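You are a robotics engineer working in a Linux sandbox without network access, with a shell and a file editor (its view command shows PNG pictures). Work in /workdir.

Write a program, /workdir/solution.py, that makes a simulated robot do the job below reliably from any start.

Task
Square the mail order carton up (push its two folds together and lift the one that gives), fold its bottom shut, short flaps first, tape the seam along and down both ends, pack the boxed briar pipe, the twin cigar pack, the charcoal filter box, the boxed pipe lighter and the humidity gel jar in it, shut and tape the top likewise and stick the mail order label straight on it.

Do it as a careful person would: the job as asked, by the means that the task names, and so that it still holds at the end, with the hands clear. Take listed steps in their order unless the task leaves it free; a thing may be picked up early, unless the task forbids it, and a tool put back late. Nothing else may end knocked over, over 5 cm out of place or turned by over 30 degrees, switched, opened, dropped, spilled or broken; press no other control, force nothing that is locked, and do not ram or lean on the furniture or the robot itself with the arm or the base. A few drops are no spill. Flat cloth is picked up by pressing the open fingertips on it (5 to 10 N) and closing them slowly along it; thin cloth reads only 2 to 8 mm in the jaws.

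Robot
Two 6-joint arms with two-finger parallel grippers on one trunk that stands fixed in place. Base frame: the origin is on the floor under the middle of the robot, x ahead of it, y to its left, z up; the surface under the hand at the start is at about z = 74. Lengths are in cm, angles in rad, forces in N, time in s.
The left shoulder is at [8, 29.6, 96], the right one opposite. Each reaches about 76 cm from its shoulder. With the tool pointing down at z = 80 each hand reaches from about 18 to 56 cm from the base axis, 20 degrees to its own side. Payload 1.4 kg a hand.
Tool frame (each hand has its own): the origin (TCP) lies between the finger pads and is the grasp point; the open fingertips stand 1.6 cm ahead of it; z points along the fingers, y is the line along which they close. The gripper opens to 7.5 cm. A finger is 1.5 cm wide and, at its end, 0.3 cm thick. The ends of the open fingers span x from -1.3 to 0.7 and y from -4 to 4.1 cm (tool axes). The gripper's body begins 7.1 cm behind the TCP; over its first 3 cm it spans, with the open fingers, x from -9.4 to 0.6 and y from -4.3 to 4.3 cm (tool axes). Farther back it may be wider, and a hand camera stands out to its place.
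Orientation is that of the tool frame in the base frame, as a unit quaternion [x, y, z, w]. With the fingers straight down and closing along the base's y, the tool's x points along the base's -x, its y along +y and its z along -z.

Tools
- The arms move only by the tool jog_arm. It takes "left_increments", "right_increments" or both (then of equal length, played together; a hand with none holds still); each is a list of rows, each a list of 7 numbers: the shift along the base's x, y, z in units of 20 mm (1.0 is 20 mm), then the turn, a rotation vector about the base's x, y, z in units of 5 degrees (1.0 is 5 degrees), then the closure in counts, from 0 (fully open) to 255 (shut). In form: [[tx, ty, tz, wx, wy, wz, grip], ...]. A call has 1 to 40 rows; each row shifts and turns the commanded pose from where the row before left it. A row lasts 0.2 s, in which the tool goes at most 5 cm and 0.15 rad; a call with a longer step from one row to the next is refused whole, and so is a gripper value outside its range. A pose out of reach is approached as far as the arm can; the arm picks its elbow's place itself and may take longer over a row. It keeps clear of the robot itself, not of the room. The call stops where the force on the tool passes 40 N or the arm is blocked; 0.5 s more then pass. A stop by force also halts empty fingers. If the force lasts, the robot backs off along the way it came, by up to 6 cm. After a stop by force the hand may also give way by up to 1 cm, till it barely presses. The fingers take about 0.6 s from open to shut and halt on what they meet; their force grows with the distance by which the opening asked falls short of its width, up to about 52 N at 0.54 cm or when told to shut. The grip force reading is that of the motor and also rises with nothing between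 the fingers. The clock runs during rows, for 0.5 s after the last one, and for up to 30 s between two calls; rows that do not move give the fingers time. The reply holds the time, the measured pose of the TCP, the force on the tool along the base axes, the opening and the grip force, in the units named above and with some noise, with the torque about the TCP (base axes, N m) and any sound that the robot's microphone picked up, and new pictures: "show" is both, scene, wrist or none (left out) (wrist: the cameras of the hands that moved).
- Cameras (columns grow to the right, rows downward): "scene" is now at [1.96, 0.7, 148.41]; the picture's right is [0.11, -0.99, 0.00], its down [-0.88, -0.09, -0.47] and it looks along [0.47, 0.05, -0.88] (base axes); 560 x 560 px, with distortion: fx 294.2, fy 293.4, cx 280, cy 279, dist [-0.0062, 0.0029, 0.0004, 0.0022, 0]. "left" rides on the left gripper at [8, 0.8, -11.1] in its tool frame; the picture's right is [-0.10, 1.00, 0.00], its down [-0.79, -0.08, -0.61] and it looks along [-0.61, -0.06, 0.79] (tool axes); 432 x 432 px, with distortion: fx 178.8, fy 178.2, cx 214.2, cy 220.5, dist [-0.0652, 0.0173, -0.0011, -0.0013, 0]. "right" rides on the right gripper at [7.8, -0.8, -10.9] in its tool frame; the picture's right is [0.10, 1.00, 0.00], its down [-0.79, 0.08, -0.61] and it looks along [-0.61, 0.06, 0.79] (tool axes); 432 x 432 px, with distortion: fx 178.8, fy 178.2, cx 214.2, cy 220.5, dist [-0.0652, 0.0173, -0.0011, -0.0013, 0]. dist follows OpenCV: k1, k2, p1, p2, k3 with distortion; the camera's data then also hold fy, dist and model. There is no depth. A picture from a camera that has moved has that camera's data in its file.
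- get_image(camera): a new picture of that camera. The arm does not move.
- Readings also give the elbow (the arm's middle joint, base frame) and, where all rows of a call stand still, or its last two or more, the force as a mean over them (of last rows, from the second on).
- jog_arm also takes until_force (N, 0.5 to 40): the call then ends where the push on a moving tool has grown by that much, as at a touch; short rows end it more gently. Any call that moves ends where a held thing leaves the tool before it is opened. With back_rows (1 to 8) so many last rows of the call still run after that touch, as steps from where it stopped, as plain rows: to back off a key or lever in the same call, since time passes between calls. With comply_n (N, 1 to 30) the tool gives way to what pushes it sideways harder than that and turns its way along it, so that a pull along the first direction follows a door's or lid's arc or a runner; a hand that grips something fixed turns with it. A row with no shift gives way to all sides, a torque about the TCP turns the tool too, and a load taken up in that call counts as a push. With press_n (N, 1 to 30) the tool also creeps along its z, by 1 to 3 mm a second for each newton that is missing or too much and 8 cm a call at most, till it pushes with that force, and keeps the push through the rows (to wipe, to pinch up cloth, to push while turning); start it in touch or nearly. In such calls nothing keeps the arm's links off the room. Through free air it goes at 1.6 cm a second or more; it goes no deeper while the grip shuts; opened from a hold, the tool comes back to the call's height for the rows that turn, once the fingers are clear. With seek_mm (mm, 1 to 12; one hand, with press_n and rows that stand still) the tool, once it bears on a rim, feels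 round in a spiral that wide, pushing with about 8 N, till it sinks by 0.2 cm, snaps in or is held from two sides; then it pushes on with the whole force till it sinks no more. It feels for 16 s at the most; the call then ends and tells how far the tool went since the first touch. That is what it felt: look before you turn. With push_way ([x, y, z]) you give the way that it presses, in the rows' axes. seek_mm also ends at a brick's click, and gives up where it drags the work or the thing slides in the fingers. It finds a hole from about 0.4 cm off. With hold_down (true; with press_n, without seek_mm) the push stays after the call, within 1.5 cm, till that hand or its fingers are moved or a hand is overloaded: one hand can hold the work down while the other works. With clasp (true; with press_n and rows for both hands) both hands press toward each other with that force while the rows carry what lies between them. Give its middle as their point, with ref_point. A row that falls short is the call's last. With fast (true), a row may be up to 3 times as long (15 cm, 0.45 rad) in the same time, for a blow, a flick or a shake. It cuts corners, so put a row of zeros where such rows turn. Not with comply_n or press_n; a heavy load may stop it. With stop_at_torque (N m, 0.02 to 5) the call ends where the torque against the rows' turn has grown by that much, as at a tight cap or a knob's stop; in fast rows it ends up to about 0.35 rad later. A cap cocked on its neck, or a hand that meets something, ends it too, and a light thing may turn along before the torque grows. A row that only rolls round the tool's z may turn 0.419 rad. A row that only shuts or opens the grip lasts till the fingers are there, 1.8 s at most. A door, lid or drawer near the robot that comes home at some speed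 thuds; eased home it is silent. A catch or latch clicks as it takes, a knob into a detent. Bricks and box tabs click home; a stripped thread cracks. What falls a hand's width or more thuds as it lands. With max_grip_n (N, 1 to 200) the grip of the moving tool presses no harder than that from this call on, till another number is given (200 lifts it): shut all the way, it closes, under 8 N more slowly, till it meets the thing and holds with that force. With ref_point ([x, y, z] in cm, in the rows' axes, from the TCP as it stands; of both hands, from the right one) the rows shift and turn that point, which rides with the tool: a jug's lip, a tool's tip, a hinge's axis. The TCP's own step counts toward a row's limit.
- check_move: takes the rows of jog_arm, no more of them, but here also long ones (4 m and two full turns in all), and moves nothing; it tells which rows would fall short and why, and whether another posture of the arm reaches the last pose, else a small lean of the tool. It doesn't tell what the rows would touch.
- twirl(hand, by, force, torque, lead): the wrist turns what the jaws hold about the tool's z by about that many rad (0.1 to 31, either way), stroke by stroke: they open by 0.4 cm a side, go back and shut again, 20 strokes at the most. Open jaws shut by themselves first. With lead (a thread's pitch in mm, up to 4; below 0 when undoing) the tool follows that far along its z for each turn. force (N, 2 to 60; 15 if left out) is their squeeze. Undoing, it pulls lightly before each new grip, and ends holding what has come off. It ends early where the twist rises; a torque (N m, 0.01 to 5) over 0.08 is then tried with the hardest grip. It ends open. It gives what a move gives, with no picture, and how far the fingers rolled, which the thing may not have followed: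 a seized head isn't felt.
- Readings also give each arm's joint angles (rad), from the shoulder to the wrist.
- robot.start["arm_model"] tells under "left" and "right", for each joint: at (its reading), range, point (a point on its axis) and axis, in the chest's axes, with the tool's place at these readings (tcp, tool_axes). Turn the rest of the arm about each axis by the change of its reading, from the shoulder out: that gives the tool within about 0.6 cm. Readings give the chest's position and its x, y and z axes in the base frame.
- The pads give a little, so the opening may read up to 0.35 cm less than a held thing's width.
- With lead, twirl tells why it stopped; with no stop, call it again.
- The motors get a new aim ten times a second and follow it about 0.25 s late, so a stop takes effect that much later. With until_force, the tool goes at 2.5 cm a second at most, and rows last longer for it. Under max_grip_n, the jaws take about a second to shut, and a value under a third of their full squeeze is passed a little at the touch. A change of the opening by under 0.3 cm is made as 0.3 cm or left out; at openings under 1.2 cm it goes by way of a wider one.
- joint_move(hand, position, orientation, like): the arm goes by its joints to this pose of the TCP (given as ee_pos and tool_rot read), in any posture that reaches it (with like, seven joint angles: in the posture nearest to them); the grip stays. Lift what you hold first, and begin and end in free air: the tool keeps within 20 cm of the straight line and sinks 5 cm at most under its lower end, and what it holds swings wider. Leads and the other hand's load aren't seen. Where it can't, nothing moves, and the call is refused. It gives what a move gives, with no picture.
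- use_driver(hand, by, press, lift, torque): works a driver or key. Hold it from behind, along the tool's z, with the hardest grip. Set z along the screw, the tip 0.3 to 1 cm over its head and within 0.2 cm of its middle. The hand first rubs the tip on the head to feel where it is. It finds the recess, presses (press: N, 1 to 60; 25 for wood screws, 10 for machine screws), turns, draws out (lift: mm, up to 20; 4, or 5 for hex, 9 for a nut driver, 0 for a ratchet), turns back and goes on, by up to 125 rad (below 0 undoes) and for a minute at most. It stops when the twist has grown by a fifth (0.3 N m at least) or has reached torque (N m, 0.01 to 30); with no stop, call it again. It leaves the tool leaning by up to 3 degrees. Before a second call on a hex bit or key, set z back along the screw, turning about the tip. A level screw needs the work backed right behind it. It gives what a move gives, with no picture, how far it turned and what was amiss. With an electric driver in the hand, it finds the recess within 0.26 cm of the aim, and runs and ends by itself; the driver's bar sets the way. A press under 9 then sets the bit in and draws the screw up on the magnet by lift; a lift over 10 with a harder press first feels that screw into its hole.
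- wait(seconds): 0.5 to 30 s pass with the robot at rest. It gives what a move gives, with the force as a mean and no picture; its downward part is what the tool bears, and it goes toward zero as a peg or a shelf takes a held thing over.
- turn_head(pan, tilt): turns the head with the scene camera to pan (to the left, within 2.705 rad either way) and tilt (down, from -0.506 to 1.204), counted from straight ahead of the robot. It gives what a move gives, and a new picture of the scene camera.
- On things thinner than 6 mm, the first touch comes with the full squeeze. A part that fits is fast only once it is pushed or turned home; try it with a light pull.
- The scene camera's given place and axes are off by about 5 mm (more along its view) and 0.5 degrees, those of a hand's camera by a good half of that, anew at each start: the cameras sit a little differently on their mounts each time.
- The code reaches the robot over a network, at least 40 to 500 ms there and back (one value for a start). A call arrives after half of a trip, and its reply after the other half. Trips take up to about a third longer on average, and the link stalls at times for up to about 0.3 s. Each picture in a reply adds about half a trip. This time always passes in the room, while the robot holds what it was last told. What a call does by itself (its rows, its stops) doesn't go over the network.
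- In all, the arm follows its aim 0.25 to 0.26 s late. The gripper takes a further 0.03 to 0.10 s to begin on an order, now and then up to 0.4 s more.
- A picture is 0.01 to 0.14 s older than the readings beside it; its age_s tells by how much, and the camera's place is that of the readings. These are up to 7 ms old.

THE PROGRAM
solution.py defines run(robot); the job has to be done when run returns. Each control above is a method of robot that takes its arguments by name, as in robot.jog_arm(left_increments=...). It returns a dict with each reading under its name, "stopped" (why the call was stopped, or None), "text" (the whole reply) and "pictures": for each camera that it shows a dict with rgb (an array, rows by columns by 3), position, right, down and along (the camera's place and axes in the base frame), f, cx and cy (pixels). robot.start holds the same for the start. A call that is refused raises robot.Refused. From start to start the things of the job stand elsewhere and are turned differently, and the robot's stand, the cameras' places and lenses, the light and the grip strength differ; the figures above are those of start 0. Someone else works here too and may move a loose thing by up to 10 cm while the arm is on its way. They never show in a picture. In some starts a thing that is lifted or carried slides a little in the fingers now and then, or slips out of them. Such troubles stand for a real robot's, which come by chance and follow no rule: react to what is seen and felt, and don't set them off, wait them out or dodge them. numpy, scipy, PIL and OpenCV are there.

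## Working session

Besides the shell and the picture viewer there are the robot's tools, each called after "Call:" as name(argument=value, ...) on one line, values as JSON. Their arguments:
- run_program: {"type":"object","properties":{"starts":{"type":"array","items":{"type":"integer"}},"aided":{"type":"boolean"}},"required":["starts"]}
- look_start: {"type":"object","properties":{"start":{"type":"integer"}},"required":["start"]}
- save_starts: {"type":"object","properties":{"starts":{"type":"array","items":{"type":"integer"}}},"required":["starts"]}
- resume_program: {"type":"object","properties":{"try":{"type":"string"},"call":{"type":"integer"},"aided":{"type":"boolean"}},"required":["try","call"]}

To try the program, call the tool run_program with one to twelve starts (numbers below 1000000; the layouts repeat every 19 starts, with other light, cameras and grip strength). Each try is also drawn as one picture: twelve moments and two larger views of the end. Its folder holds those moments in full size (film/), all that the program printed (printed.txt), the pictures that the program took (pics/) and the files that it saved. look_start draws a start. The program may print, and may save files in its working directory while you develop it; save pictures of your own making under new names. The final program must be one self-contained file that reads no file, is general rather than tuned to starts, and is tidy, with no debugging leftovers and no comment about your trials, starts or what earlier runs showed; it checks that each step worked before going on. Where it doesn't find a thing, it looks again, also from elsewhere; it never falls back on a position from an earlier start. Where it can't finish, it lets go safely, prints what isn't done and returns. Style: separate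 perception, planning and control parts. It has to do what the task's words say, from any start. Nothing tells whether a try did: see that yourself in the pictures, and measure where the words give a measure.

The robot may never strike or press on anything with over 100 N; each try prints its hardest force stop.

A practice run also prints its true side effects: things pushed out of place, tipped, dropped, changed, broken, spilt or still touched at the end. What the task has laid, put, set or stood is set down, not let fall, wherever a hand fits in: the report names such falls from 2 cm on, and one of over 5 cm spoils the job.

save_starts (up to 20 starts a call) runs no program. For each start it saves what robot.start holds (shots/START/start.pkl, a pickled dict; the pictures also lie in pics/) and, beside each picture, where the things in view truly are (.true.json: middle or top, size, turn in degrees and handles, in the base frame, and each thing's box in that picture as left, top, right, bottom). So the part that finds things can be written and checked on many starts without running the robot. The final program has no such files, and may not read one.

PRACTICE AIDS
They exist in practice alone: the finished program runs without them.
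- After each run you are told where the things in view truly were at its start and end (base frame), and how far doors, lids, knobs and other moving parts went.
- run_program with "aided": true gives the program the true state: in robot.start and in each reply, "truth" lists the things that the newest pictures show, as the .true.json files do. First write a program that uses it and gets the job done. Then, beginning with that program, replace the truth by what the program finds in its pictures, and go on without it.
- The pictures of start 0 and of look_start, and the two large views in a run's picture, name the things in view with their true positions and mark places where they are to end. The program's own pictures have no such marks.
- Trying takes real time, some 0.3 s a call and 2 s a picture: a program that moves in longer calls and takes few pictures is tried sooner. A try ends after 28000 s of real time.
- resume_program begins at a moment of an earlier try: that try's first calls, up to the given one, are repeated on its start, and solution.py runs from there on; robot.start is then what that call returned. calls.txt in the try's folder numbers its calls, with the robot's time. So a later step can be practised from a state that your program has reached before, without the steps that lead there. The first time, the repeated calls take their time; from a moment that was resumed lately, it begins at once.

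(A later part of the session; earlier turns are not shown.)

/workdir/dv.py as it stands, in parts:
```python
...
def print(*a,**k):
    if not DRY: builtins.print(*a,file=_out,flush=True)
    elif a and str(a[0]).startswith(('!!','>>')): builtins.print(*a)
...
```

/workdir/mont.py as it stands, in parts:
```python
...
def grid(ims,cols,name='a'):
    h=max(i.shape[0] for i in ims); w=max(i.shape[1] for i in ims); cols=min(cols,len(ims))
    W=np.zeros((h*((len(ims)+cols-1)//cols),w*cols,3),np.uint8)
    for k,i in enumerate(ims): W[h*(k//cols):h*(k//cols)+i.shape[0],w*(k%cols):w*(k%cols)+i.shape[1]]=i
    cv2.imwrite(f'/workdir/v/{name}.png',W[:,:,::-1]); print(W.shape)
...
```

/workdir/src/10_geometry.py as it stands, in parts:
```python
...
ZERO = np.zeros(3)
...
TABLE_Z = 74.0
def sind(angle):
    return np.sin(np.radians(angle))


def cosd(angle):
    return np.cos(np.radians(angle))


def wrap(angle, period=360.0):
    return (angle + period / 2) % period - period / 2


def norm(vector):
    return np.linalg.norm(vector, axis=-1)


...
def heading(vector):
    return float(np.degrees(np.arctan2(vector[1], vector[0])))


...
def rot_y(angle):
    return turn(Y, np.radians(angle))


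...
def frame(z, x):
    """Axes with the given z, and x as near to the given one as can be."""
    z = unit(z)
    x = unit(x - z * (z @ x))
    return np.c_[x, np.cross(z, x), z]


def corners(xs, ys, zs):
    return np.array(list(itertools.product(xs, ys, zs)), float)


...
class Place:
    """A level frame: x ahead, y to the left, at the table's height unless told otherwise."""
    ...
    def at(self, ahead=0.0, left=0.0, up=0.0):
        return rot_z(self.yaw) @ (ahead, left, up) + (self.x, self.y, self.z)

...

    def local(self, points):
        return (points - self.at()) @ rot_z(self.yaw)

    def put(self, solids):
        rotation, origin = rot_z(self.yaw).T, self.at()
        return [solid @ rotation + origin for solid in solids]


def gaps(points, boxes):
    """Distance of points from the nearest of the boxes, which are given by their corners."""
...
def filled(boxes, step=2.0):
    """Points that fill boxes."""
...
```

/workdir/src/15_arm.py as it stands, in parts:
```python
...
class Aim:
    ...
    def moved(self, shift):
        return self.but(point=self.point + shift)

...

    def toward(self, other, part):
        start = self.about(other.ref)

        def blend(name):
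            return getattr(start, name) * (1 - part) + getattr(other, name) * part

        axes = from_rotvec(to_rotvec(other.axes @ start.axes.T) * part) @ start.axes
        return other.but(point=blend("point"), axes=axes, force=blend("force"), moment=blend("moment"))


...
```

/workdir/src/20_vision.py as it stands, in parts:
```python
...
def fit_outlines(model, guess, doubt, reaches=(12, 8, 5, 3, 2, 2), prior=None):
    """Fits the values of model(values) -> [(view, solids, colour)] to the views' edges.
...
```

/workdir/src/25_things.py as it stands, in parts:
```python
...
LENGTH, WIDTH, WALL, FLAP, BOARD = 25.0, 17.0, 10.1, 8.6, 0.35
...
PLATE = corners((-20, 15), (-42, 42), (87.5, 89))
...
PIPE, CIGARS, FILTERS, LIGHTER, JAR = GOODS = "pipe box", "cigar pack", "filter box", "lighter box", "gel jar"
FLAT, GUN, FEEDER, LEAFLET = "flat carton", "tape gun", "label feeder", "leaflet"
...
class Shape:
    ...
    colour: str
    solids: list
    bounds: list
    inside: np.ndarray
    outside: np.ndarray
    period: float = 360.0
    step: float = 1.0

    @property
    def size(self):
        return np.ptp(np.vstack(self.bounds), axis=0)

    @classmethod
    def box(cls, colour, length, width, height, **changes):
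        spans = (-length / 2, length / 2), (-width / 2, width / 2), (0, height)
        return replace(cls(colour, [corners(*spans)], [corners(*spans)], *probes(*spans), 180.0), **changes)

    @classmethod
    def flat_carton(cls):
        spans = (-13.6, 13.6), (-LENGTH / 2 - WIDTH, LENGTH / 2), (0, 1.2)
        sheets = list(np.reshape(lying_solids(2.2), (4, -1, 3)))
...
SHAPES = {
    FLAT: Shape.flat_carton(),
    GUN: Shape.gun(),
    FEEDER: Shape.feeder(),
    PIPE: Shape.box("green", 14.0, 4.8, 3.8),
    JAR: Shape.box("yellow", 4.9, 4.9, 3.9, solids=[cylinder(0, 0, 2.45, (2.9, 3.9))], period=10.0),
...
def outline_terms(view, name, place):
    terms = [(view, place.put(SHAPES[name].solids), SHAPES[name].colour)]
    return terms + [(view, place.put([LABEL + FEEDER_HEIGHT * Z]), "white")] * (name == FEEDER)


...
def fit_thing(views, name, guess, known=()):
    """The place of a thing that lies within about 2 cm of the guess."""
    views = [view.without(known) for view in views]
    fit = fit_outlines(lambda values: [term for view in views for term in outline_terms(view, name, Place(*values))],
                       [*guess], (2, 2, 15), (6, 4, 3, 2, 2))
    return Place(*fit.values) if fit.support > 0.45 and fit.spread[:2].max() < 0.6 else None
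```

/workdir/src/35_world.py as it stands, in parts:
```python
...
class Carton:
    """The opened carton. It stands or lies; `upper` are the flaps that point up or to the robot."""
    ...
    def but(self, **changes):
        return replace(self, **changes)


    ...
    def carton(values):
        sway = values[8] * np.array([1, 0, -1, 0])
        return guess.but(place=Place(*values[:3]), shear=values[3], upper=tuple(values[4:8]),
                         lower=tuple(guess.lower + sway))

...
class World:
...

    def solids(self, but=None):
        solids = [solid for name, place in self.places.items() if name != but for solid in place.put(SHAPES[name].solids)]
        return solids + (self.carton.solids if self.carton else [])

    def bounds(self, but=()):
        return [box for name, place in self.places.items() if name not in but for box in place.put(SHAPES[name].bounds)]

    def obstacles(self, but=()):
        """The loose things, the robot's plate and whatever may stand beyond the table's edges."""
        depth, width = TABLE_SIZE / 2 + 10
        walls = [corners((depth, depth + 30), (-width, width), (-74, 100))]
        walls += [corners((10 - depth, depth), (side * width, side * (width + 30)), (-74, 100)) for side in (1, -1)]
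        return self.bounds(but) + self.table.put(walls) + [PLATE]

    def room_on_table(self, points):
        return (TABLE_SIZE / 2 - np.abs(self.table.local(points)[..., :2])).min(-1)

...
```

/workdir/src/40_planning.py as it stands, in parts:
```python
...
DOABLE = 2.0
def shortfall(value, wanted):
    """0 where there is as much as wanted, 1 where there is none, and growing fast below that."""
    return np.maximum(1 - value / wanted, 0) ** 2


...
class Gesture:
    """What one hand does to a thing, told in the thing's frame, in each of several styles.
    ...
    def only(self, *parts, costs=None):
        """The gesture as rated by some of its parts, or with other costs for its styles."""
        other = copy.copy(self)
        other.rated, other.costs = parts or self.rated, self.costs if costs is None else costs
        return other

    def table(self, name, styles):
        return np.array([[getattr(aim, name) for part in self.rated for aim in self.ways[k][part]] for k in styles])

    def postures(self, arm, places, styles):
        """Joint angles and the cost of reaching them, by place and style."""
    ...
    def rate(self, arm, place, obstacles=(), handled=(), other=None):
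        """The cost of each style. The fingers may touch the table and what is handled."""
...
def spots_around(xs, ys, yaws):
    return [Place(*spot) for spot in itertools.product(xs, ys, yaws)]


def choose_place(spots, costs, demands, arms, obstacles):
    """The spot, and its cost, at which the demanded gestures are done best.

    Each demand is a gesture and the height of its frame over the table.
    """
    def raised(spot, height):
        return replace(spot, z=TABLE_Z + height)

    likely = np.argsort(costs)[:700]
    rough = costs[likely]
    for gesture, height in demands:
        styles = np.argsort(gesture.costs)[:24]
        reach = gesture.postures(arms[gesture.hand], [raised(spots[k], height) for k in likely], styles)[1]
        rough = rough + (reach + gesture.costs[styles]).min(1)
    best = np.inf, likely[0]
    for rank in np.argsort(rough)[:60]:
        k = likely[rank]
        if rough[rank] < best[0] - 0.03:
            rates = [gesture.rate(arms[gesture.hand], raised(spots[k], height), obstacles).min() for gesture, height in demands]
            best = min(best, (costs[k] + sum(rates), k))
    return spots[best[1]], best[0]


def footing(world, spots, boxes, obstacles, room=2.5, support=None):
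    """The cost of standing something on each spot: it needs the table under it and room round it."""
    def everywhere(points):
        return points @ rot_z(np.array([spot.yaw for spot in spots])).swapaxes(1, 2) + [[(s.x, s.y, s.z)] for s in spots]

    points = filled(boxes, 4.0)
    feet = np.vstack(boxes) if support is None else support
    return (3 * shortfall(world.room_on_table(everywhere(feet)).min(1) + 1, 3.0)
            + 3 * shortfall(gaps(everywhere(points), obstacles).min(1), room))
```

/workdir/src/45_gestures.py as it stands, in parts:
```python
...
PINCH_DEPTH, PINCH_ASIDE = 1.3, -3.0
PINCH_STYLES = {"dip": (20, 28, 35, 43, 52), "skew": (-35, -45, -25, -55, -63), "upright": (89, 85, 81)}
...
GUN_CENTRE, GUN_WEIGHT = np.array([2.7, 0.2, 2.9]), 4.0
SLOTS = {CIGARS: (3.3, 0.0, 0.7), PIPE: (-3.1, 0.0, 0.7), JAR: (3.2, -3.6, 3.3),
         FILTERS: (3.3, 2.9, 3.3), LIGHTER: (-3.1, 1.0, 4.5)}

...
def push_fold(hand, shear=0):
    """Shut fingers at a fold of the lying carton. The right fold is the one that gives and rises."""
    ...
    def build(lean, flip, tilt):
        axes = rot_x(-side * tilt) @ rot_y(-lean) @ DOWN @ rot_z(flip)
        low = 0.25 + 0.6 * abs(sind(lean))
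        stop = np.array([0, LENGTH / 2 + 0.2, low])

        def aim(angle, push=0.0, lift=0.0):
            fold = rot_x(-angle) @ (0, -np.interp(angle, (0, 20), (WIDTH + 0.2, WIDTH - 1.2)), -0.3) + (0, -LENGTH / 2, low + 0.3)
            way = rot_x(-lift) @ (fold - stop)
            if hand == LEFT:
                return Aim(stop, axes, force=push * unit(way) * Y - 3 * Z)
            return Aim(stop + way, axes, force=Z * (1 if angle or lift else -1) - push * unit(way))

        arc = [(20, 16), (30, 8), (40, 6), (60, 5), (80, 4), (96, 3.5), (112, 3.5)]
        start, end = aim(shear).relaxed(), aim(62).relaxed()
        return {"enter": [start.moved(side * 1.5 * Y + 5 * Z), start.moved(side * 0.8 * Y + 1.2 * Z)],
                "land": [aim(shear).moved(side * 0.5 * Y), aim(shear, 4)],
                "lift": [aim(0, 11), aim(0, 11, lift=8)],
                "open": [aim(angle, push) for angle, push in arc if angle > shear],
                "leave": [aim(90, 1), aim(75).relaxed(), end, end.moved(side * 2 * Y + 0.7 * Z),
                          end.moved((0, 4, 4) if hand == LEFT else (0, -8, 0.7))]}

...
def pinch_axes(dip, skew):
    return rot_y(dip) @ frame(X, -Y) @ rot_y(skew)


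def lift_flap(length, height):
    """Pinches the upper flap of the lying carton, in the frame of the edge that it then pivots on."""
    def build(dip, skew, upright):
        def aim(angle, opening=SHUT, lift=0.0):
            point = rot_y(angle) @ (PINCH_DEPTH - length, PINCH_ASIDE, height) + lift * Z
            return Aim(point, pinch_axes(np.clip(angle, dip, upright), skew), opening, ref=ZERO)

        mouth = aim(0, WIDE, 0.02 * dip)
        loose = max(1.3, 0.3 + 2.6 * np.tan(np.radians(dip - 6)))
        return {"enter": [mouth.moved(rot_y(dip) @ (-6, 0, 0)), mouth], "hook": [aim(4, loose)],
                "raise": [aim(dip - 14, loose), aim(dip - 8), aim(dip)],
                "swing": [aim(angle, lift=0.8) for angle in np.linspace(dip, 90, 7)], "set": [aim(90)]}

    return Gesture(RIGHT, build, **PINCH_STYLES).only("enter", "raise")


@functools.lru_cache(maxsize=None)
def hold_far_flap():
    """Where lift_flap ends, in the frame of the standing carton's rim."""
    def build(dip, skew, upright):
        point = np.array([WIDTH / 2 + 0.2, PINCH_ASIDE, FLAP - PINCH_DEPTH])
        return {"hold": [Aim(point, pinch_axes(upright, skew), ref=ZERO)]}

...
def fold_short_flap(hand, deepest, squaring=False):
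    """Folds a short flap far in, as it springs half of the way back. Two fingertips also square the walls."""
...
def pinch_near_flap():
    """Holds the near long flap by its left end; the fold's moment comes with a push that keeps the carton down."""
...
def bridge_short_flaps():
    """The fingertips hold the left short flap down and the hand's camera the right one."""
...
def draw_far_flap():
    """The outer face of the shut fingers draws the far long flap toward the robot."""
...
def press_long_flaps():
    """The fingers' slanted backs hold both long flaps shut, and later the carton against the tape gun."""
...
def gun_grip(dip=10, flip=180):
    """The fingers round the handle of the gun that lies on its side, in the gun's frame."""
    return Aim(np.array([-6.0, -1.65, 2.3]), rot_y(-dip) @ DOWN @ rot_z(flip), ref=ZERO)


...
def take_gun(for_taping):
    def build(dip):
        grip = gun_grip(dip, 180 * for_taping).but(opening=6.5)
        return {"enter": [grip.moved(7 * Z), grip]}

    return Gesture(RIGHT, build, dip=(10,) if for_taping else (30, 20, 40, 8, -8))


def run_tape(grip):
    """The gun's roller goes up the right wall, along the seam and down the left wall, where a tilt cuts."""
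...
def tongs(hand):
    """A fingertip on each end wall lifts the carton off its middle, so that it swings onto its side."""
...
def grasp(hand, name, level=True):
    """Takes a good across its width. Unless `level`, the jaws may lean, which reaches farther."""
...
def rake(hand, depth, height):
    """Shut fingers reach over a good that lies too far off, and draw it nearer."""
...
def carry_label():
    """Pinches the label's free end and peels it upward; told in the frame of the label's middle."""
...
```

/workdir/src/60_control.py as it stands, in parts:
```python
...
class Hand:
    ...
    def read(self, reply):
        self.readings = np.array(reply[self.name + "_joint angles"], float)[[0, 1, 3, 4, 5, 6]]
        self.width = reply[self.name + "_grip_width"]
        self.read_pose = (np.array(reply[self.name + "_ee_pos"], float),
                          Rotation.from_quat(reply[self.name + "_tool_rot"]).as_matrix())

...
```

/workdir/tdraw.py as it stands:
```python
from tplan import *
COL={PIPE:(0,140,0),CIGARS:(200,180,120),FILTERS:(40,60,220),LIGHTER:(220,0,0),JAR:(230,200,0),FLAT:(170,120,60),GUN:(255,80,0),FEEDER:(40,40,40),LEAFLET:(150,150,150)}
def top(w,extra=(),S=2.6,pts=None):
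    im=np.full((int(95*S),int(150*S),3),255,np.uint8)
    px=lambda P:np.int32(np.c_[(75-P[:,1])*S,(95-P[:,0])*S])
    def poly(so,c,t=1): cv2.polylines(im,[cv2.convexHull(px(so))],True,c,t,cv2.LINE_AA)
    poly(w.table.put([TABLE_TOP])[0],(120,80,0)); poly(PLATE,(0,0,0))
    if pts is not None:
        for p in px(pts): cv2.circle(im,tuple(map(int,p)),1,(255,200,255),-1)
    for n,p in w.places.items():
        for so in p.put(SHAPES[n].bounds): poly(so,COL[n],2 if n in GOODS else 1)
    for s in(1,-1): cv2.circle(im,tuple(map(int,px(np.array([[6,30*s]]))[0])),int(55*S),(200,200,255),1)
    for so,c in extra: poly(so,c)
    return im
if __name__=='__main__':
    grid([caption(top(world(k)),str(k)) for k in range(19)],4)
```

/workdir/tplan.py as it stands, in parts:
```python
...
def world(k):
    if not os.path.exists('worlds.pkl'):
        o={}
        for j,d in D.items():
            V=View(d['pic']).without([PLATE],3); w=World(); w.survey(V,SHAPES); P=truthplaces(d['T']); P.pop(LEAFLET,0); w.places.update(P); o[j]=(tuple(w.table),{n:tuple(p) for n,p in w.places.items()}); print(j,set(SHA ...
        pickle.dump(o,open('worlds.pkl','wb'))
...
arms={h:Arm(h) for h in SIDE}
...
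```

View /workdir/v/a.png

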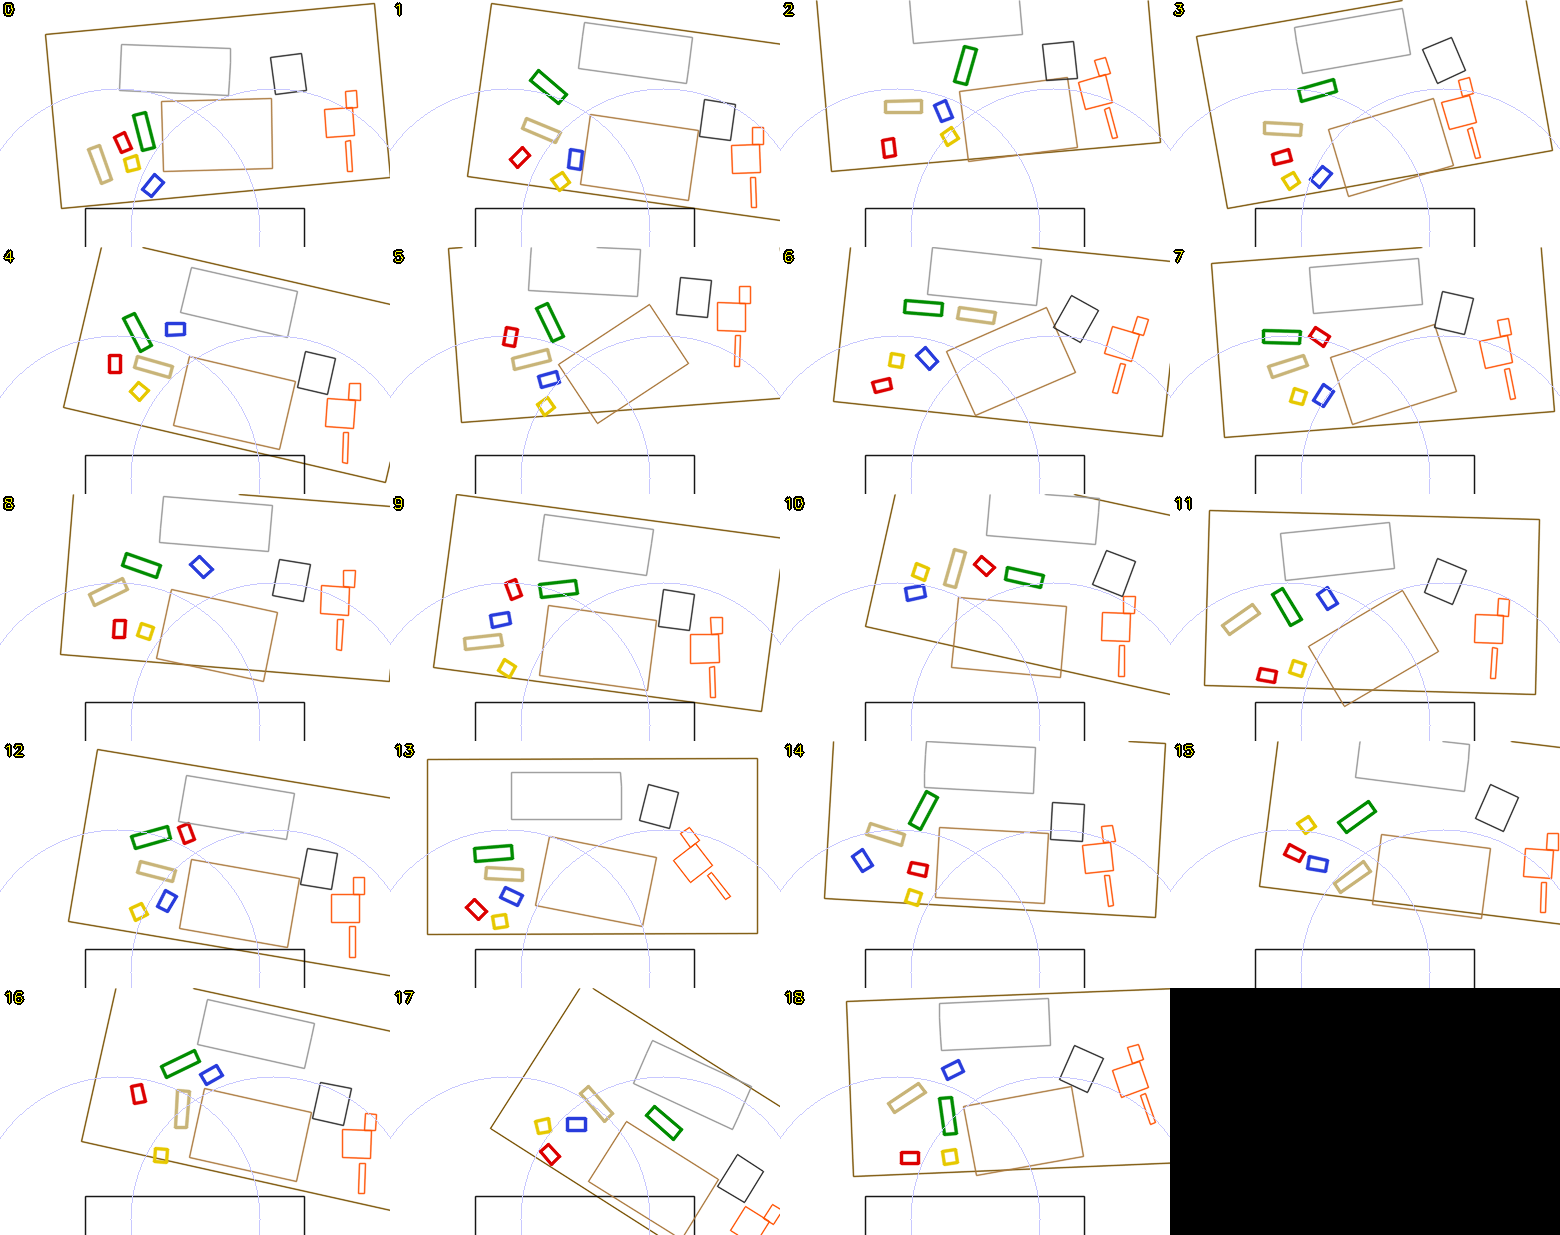

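```bash
cd /workdir && python3 - <<'EOF'
import re
def sub(f,a,b):
    s=open(f).read(); assert s.count(a)==1,(f,a,s.count(a)); open(f,'w').write(s.replace(a,b))
g='src/45_gestures.py'
sub(g,'''SLOTS = {CIGARS: (3.3, 0.0, 0.7), PIPE: (-3.1, 0.0, 0.7), JAR: (3.2, -3.6, 3.3),
         FILTERS: (3.3, 2.9, 3.3), LIGHTER: (-3.1, 1.0, 4.5)}''','''SLOTS = {CIGARS: (3.0, -4.0, 90, 0.7), PIPE: (-2.8, -4.0, 90, 0.7), JAR: (3.0, -8.2, 90, 3.3),
         FILTERS: (3.0, -1.4, 90, 3.3), LIGHTER: (-2.8, -1.0, 90, 4.5)}
LABEL_SPOT = (4.25, 0.0, -90, 0.3)''')
sub(g,'''                "lift": [aim(0, 11), aim(0, 11, lift=8)],
''','''                "lift": [aim(0, 11), aim(0, 11, lift=8)], "push": [aim(0, push, lift=8) for push in range(14, 33, 3)],
''')
sub(g,'''def lift_flap(length, height):
    """Pinches the upper flap of the lying carton, in the frame of the edge that it then pivots on."""''','''def lift_flap(back, height):
    """Pinches the upper flap of the lying carton and swings it up about the edge that lies `back` from the middle."""''')
sub(g,'''point = rot_y(angle) @ (PINCH_DEPTH - length, PINCH_ASIDE, height) + lift * Z''','''point = rot_y(angle) @ (PINCH_DEPTH - FLAP - WALL / 2 - back, PINCH_ASIDE, height) + (back, 0, lift)''')
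sub(g,'lift=0.8) for angle','lift=1.3) for angle')
sub(g,'''        return {"hold": [Aim(point, pinch_axes(upright, skew), ref=ZERO)]}''','''        hold = Aim(point, pinch_axes(upright, skew), ref=ZERO)
        return {"hold": [hold], "leave": [hold.but(opening=2.5).moved((0, -3, 5.5))]}''')
sub(g,'''    return Gesture(RIGHT, build, **PINCH_STYLES)

''','''    return Gesture(RIGHT, build, **PINCH_STYLES).only("hold")

''')
p='src/40_planning.py'
s=open(p).read()
a=s.index('def choose_place'); b=s.index('def footing')
s=s[:a]+'''def choose_place(spots, costs, demands, arms, obstacles):
    """The spot, and its cost, at which the demanded gestures are done best.

    Each demand is a gesture and the offset of its frame from the spot.
    """
    likely = np.argsort(costs)[:700]
    rough = costs[likely]
    for gesture, offset in demands:
        styles = np.argsort(gesture.costs)[:24]
        reach = gesture.postures(arms[gesture.hand], [spots[k].sub(*offset) for k in likely], styles)[1]
        rough = rough + (reach + gesture.costs[styles]).min(1)
    best = np.inf, likely[0]
    for rank in np.argsort(rough)[:60]:
        k = likely[rank]
        if rough[rank] < best[0] - 0.03:
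            rates = [gesture.rate(arms[gesture.hand], spots[k].sub(*offset), obstacles).min() for gesture, offset in demands]
            best = min(best, (costs[k] + sum(rates), k))
    return spots[best[1]], best[0]


'''+s[b:]
open(p,'w').write(s)
sub('src/10_geometry.py','''    def local(self, points):''','''    def toward(self, other, part):
        x, y, z = self.at() + part * (other.at() - self.at())
        return Place(x, y, self.yaw + part * wrap(other.yaw - self.yaw), z)

    def is_near(self, other, distance, angle, period=360.0):
        return norm(self.at() - other.at()) < distance and abs(wrap(self.yaw - other.yaw, period)) < angle

    def local(self, points):''')
sub('src/25_things.py','''    fit = fit_outlines(lambda values: [term for view in views for term in outline_terms(view, name, Place(*values))],
                       [*guess], (2, 2, 15), (6, 4, 3, 2, 2))
    return Place(*fit.values) if''','''    fit = fit_outlines(lambda values: [term for view in views for term in outline_terms(view, name, Place(*values, guess.z))],
                       [*guess], (2, 2, 15), (6, 4, 3, 2, 2))
    return Place(*fit.values, guess.z) if''')
EOF
cat > src/50_layout.py <<'EOF'
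# ======================================================================================
# Planning: the layout of the work
# ======================================================================================

BOTTOM, TOP = "bottom", "top"
CLOSED = (90, 90, 90, 90)
DEEPEST_FOLD = {BOTTOM: 140, TOP: 110}
ORIGIN = Place(0, 0, 0, 0)
BLOCK = corners((-WIDTH / 2, WIDTH / 2), (-LENGTH / 2, LENGTH / 2), (0, WALL + FLAP))
LYING_BLOCK = corners((-WALL / 2 - FLAP, WALL / 2), (-LENGTH / 2, LENGTH / 2), (0, WIDTH))


def standing(place, end):
    """The square carton that stands with the given end up and open."""
    return Carton(place, lower=CLOSED if end == TOP else (0, 0, 0, 0))


def packing_grasp(name, arm, carton):
    """The left hand's grasps, each at the cost of setting the good into its slot with it."""
    gesture, slot = grasp(LEFT, name), carton.place.sub(*SLOTS[name])
    slots = [slot.sub(yaw=yaw) for yaw in sorted({style["yaw"] for style in gesture.styles})]
    costs = np.array([gesture.only("set").rate(arm, spot, [PLATE], carton.solids) for spot in slots])
    return gesture.only("enter", costs=costs.min(0)), [slots[k].yaw - slot.yaw for k in costs.argmin(0)]


def flap_lift(carton):
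    """The gesture that stands the lying carton up, its frame, and that frame's offset from the new place."""
    back, height = carton.height - WALL / 2, WIDTH * sind(carton.shear) + 1.5 * BOARD
    return lift_flap(back, height), carton.place.sub(left=-WIDTH * cosd(carton.shear)), WIDTH / 2 + 0.2 - back - height


class Layout:
    """Where the carton is folded, taped and laid down, and the room that this takes."""

    def __init__(self, world, arms):
        self.world, self.arms = world, arms
        self.folding, self.taping, self.busy = {}, {}, []
        for end in (BOTTOM, TOP):
            rim = (0, 0, 0, standing(ORIGIN, end).height)
            gestures = [hold_far_flap(), pinch_near_flap(), bridge_short_flaps(), draw_far_flap(),
                        *(fold_short_flap(hand, DEEPEST_FOLD[end]) for hand in SIDE)]
            self.folding[end] = self.reserve(BLOCK, range(0, 31, 5), [(gesture, rim) for gesture in gestures])
            gestures = [pinch_near_flap().only("rest", "leave"), press_long_flaps(), run_tape(gun_grip())]
            after = {BOTTOM: [(tongs(hand).only("enter"), ()) for hand in SIDE],
                     TOP: [(carry_label().only("lay"), np.add(rim, LABEL_SPOT))]}
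            self.taping[end] = self.reserve(BLOCK, range(25, 61, 5), [(gesture, rim) for gesture in gestures] + after[end])
        lift = flap_lift(Carton(ORIGIN, lying=True, lower=CLOSED))[0]
        self.lying = self.reserve(LYING_BLOCK, range(0, 41, 10), [(tongs(hand).only("lower"), ()) for hand in SIDE] + [(lift, ())])
        self.reserve_for_opening(world.places[FLAT])

    def reserve(self, block, yaws, demands):
        spots, obstacles = spots_around(np.arange(32, 52, 2), np.arange(-24, 9, 2), yaws), self.world.obstacles(but=(FLAT, *GOODS))
        place, _ = choose_place(spots, footing(self.world, spots, [block], obstacles), demands, self.arms, obstacles)
        self.keep_clear(place.put([block]), [(gesture, place.sub(*offset)) for gesture, offset in demands])
        return place

    def reserve_for_opening(self, flat):
        lying = Carton(flat, lying=True, shear=45)
        lift, start, ahead = flap_lift(lying)
        edge = corners((lying.height - WALL / 2 - 6, lying.height - WALL / 2), (-LENGTH / 2, LENGTH), (0, 3))
        sweep = [start.toward(self.folding[BOTTOM].sub(ahead), part).put([edge])[0] for part in np.linspace(0.2, 1, 5)]
        gestures = [(push_fold(hand).only("enter", "land"), flat) for hand in SIDE] + [(lift, start)]
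        self.keep_clear(sweep + self.folding[BOTTOM].sub(left=8).put([BLOCK]), gestures)

    def keep_clear(self, boxes, gestures):
        points = filled(boxes, 2.5)
        self.busy.append(np.c_[points, np.full(len(points), 1.5)])
        for gesture, place in gestures:
            arm = self.arms[gesture.hand]
            style = gesture.rate(arm, place, self.world.obstacles(but=(FLAT, *GOODS))).argmin()
            centres, radii = arm.balls(gesture.postures(arm, [place], [style])[0][0, 0], SHUT, gesture.cargo)
            self.busy += [np.c_[points, radii] for points in centres]

    def hindrance(self, name, spots):
        """How much a good is in the way of the work on each spot."""
        balls = np.vstack(self.busy)
        balls = balls[balls[:, 2] - balls[:, 3] < TABLE_Z + 7]
        return np.array([shortfall((gaps(balls[:, :3], spot.put(SHAPES[name].bounds)) - balls[:, 3]).min(), 3.0) for spot in spots])

    def grasp_for_packing(self, name):
        return packing_grasp(name, self.arms[LEFT], standing(self.folding[TOP], TOP))[0]

    def lies_well(self, name):
        """Whether a good is out of the way and can be packed from where it lies."""
        place, gesture = self.world.places[name], self.grasp_for_packing(name)
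        obstacles = self.world.obstacles(but=(FLAT, name)) + self.folding[TOP].put([BLOCK])
        return (self.hindrance(name, [place])[0] < 0.4
                and gesture.rate(self.arms[LEFT], place, obstacles).min() < gesture.costs.min() + 0.7)

    def plan_shift(self, name, gesture, spots, costs, next_gesture):
        """A spot to which the gesture can carry a thing, and at which the next gesture is done well."""
        arm, obstacles = self.arms[gesture.hand], self.world.obstacles(but=(name,), carton=True)
        taken = gesture.only(costs=gesture.rate(arm, self.world.places[name], obstacles))
        if taken.costs.min() > DOABLE:
            return None
        if spots[0].z > TABLE_Z:
            obstacles = self.world.obstacles(but=(name, FLAT))
        costs = costs + footing(self.world, spots, SHAPES[name].bounds, obstacles, room=3.5)
        spot, cost = choose_place(spots, costs, [(taken, ()), (next_gesture, ())], self.arms, obstacles)
        if cost > taken.costs.min() + next_gesture.costs.min() + DOABLE:
            return None
        return gesture.only(costs=gesture.rate(arm, spot, obstacles)), spot

    def plan_staging(self, name):
        """Puts a good aside with the left hand, or else with the right one within the left one's reach."""
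        yaws = (0,) if name == JAR else range(-90, 90, 30)
        spots = spots_around(range(24, 62, 3), range(9, 62, 3), yaws)
        spots = [spot for spot in spots if self.world.room_on_table(spot.at()) > 4]
        plan = self.plan_shift(name, grasp(LEFT, name, level=False).only("enter"), spots,
                               3 * self.hindrance(name, spots), self.grasp_for_packing(name))
        if plan or FLAT not in self.world.places:
            return plan
        spots = [self.world.places[FLAT].sub(*spot, up=0.9) for spot in spots_around(range(-4, 9, 3), range(-10, 9, 3), yaws)]
        return self.plan_shift(name, grasp(RIGHT, name, level=False).only("enter"), spots, 0, grasp(LEFT, name).only("enter"))

    def plan_rake(self, name):
        """The gesture that draws a good nearer, and its frame."""
        place, plans = self.world.places[name], []
        for hand, turned in itertools.product(SIDE, range(-45, 46, 15)):
            toward = replace(place, yaw=heading(place.at() - self.arms[hand].shoulder) + turned)
            length, width, height = SHAPES[name].size
            askew = 0 if name == JAR else toward.yaw - place.yaw
            gesture = rake(hand, 0.5 / max(abs(cosd(askew)) / length, abs(sind(askew)) / width), height)
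            cost = gesture.rate(self.arms[hand], toward, self.world.obstacles(but=(name,), carton=True)).min()
            drawn = [Place(*(toward.at(-way)[:2]), place.yaw) for way in (2, 4)]
            cost += 0.1 * footing(self.world, drawn, SHAPES[name].bounds, self.world.obstacles(but=(name,)), room=1).sum()
            plans.append((cost + 0.5 * abs(cosd(askew)) + 0.3 * (hand == RIGHT), gesture, toward))
        return min(plans, key=lambda plan: plan[0])[1:]

    def plan_gun_turn(self):
        """Turns the gun so that the hand can take it as it has to for taping."""
        gun = self.world.places[GUN]
        spots = spots_around(gun.x + np.arange(-12, 7, 2), gun.y + np.arange(-10, 9, 2), gun.yaw + np.arange(0, 91, 6))
        away = np.array([norm(spot.at() - gun.at()) / 60 + (spot.yaw - gun.yaw) / 300 for spot in spots])
        return self.plan_shift(GUN, take_gun(False), spots, away + self.hindrance(GUN, spots), take_gun(True))


EOF
python3 - <<'EOF'
def sub(f,a,b):
    s=open(f).read(); assert s.count(a)==1,(f,a,s.count(a)); open(f,'w').write(s.replace(a,b))
w='/workdir/src/35_world.py'
sub(w,'def obstacles(self, but=()):','def obstacles(self, but=(), carton=False):')
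sub(w,'''        return self.bounds(but) + self.table.put(walls) + [PLATE]''','''        return self.bounds(but) + self.table.put(walls) + [PLATE] + self.boards * carton''')
sub(w,'''        return solids + (self.carton.solids if self.carton else [])''','''        return solids + self.boards''')
sub(w,'''    def solids(self, but=None):''','''    @property
    def boards(self):
        return self.carton.solids if self.carton else []

    def solids(self, but=None):''')
EOF
cat > ed.py <<'EOF'
import glob
def sub(f,a,b):
    f=glob.glob(f'/workdir/src/{f}*')[0] if f[0].isdigit() else f
    s=open(f).read(); assert s.count(a)==1,(f,a,s.count(a)); open(f,'w').write(s.replace(a,b))
def between(f,a,b,new):
    """replaces from the start of a up to (not including) b"""
    f=glob.glob(f'/workdir/src/{f}*')[0] if f[0].isdigit() else f
    s=open(f).read(); assert s.count(a)==1,(f,a,s.count(a)); i=s.index(a); j=s.index(b,i+1) if b else len(s); open(f,'w').write(s[:i]+new+s[j:])
EOF
cat > tlay.py <<'EOF'
from tdraw import *
import time,sys
from multiprocessing import Pool
f=lambda p:'(%.0f,%.0f,%.0f)'%tuple(p)
def one(k):
    w=world(k); t=time.time(); L=Layout(w,arms); o=f'{k} {time.time()-t:.0f}s '+' '.join(f(p) for p in(L.folding[BOTTOM],L.taping[BOTTOM],L.lying,L.folding[TOP],L.taping[TOP]))
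    ex=[(p.put([BLOCK])[0],c) for p,c in((L.folding[BOTTOM],(0,200,200)),(L.taping[BOTTOM],(200,0,200)),(L.folding[TOP],(0,120,120)),(L.taping[TOP],(120,0,120)))]
    for n in sorted(GOODS,key=lambda n:norm(w.places[n].at()-arms[LEFT].shoulder)):
        for _ in range(4):
            if L.lies_well(n): break
            p=L.plan_staging(n); ex.append((w.places[n].put(SHAPES[n].bounds)[0],COL[n]))
            if p: o+=f' {n[:3]}:{p[0].hand[0]}%.1f'%p[0].rate(arms[p[0].hand],w.places[n],w.obstacles((n,))).min(); w.places[n]=p[1]
            else:
                g,fr=L.plan_rake(n); o+=f' {n[:3]}:rake{g.hand[0]}%.1f'%g.rate(arms[g.hand],fr,w.obstacles((n,))).min(); w.places[n]=Place(*fr.at(-5)[:2],w.places[n].yaw)
    c=take_gun(True).rate(arms[RIGHT],w.places[GUN],w.obstacles((GUN,))).min(); fl=w.places.pop(FLAT); p=L.plan_gun_turn(); w.places[FLAT]=fl
    o+=f' gun{f(w.places[GUN])} {c:.1f}->{p and f(p[1])} {time.time()-t:.0f}s'
    if p: ex+=[(b,(255,150,150)) for b in p[1].put(SHAPES[GUN].bounds)]
    B=np.vstack(L.busy); print(o,flush=True); return caption(top(w,ex,pts=B[B[:,2]-B[:,3]<80,:3]),str(k))
ks=eval(sys.argv[1])
with Pool(2) as P: grid(P.map(one,ks,1),4)
EOF
OMP_NUM_THREADS=1 timeout 570 python3 tlay.py 'range(19)'
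```

```text
0 3s (32,-12,10) (36,-14,40) (44,4,0) (40,-16,10) (42,-14,35) fil:l0.1 pip:l0.0 gun(44,-57,4) 2.5->(44,-57,22) 6s
1 3s (32,-16,5) (36,-14,40) (40,6,0) (36,-24,5) (44,-10,40) gel:l0.0 fil:l0.5 cig:l0.0 pip:l0.4 gun(30,-63,2) 0.0->(28,-63,2) 8s
3 2s (36,-14,10) (42,-10,50) (42,6,0) (40,-16,10) (50,-6,60) fil:l0.0 gun(49,-38,15) 7.7->(51,-48,39) 5s
2 2s (44,-14,5) (48,6,45) (50,8,10) (46,-20,10) (50,-6,60) gel:l0.0 cig:l0.0 fil:l0.1 pip:l0.5 gun(56,-48,15) 4.5->(54,-54,33) 7s
5 2s (42,-16,5) (46,-2,40) (46,6,0) (42,-18,5) (50,-6,60) gel:l0.0 fil:l0.0 cig:l0.1 gun(64,-57,-1) 11.0->(52,-57,29) 6s
4 3s (32,-14,5) (34,-16,40) (40,6,0) (34,-24,0) (42,-16,40) gel:l0.0 lig:l0.0 cig:l0.0 fil:l0.8 gun(27,-57,-3) 0.0->(25,-57,-3) 7s
6 2s (38,-20,0) (46,-4,50) (48,4,0) (42,-14,10) (50,-6,60) fil:l0.0 pip:rakel0.3 pip:rakel0.1 pip:l0.5 cig:raker4.4 cig:r1.4 cig:l0.8 gun(54,-56,-16) 18.6->(52,-56,32) 8s
7 2s (38,-10,15) (42,-8,50) (42,8,0) (38,-14,10) (48,-8,55) gel:l0.0 fil:l0.0 pip:l0.3 lig:l0.3 gun(51,-52,12) 3.1->(51,-54,30) 7s
9 3s (32,-12,10) (36,-14,40) (42,4,0) (38,-14,10) (46,-10,45) gun(32,-47,2) 1.4->(30,-49,8) 5s
8 2s (38,-20,0) (44,-8,50) (46,8,0) (40,-16,10) (50,-8,60) gel:l0.0 pip:rakel0.1 pip:l0.6 fil:r0.9 fil:l0.8 gun(50,-54,-3) 8.6->(50,-56,27) 7s
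10 2s (42,-20,0) (48,-10,45) (50,-8,0) (42,-22,0) (50,-8,60) lig:r0.8 lig:l0.8 pip:r0.3 pip:l0.4 gun(40,-55,-1) 3.2->(36,-57,17) 6s
11 3s (32,-12,10) (36,-14,40) (48,6,0) (40,-16,10) (48,-8,55) gel:l0.0 fil:l0.1 gun(39,-48,-3) 6.6->(39,-48,27) 6s
12 3s (32,-12,10) (34,-16,40) (40,6,0) (40,-16,10) (42,-8,35) gel:l0.0 fil:l0.0 cig:l0.0 lig:l0.3 gun(27,-59,0) 0.0->(25,-59,0) 7s
13 3s (32,-12,10) (36,-14,40) (44,8,0) (36,-22,10) (44,-10,40) gun(46,-44,37) 0.0->(46,-46,37) 5s
14 2s (42,-16,5) (46,-2,40) (48,4,0) (42,-14,10) (50,-8,60) lig:l0.0 gun(47,-49,7) 4.9->(43,-51,25) 5s
15 2s (42,-22,0) (50,2,45) (50,2,0) (42,-22,0) (50,-8,60) fil:l0.0 cig:r0.0 cig:l0.8 pip:rakel0.3 pip:rakel0.1 pip:r1.0 pip:r0.4 gun(44,-68,-3) 2.3->(44,-68,15) 9s
16 3s (36,-16,5) (42,-10,50) (48,4,0) (40,-16,10) (46,-10,45) gel:l0.0 cig:l0.1 pip:l0.8 fil:l0.7 gun(31,-63,-2) 0.1->(29,-63,-2) 7s
18 2s (36,-14,10) (42,-10,50) (44,6,0) (38,-14,10) (48,-8,55) gel:l0.0 pip:l0.0 fil:l0.5 gun(57,-62,19) 3.7->(51,-60,25) 6s
17 3s (32,-12,10) (34,-16,40) (44,4,0) (40,-16,10) (50,-4,55) lig:l0.0 gel:l0.0 fil:l0.3 cig:r0.1 cig:r0.8 cig:r0.8 cig:r0.8 pip:r0.0 pip:r0.4 pip:r0.4 pip:r0.4 gun(-0,-62,-33) 0.0->(-2,-62,-33) 11s
(1235, 1560, 3)
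```

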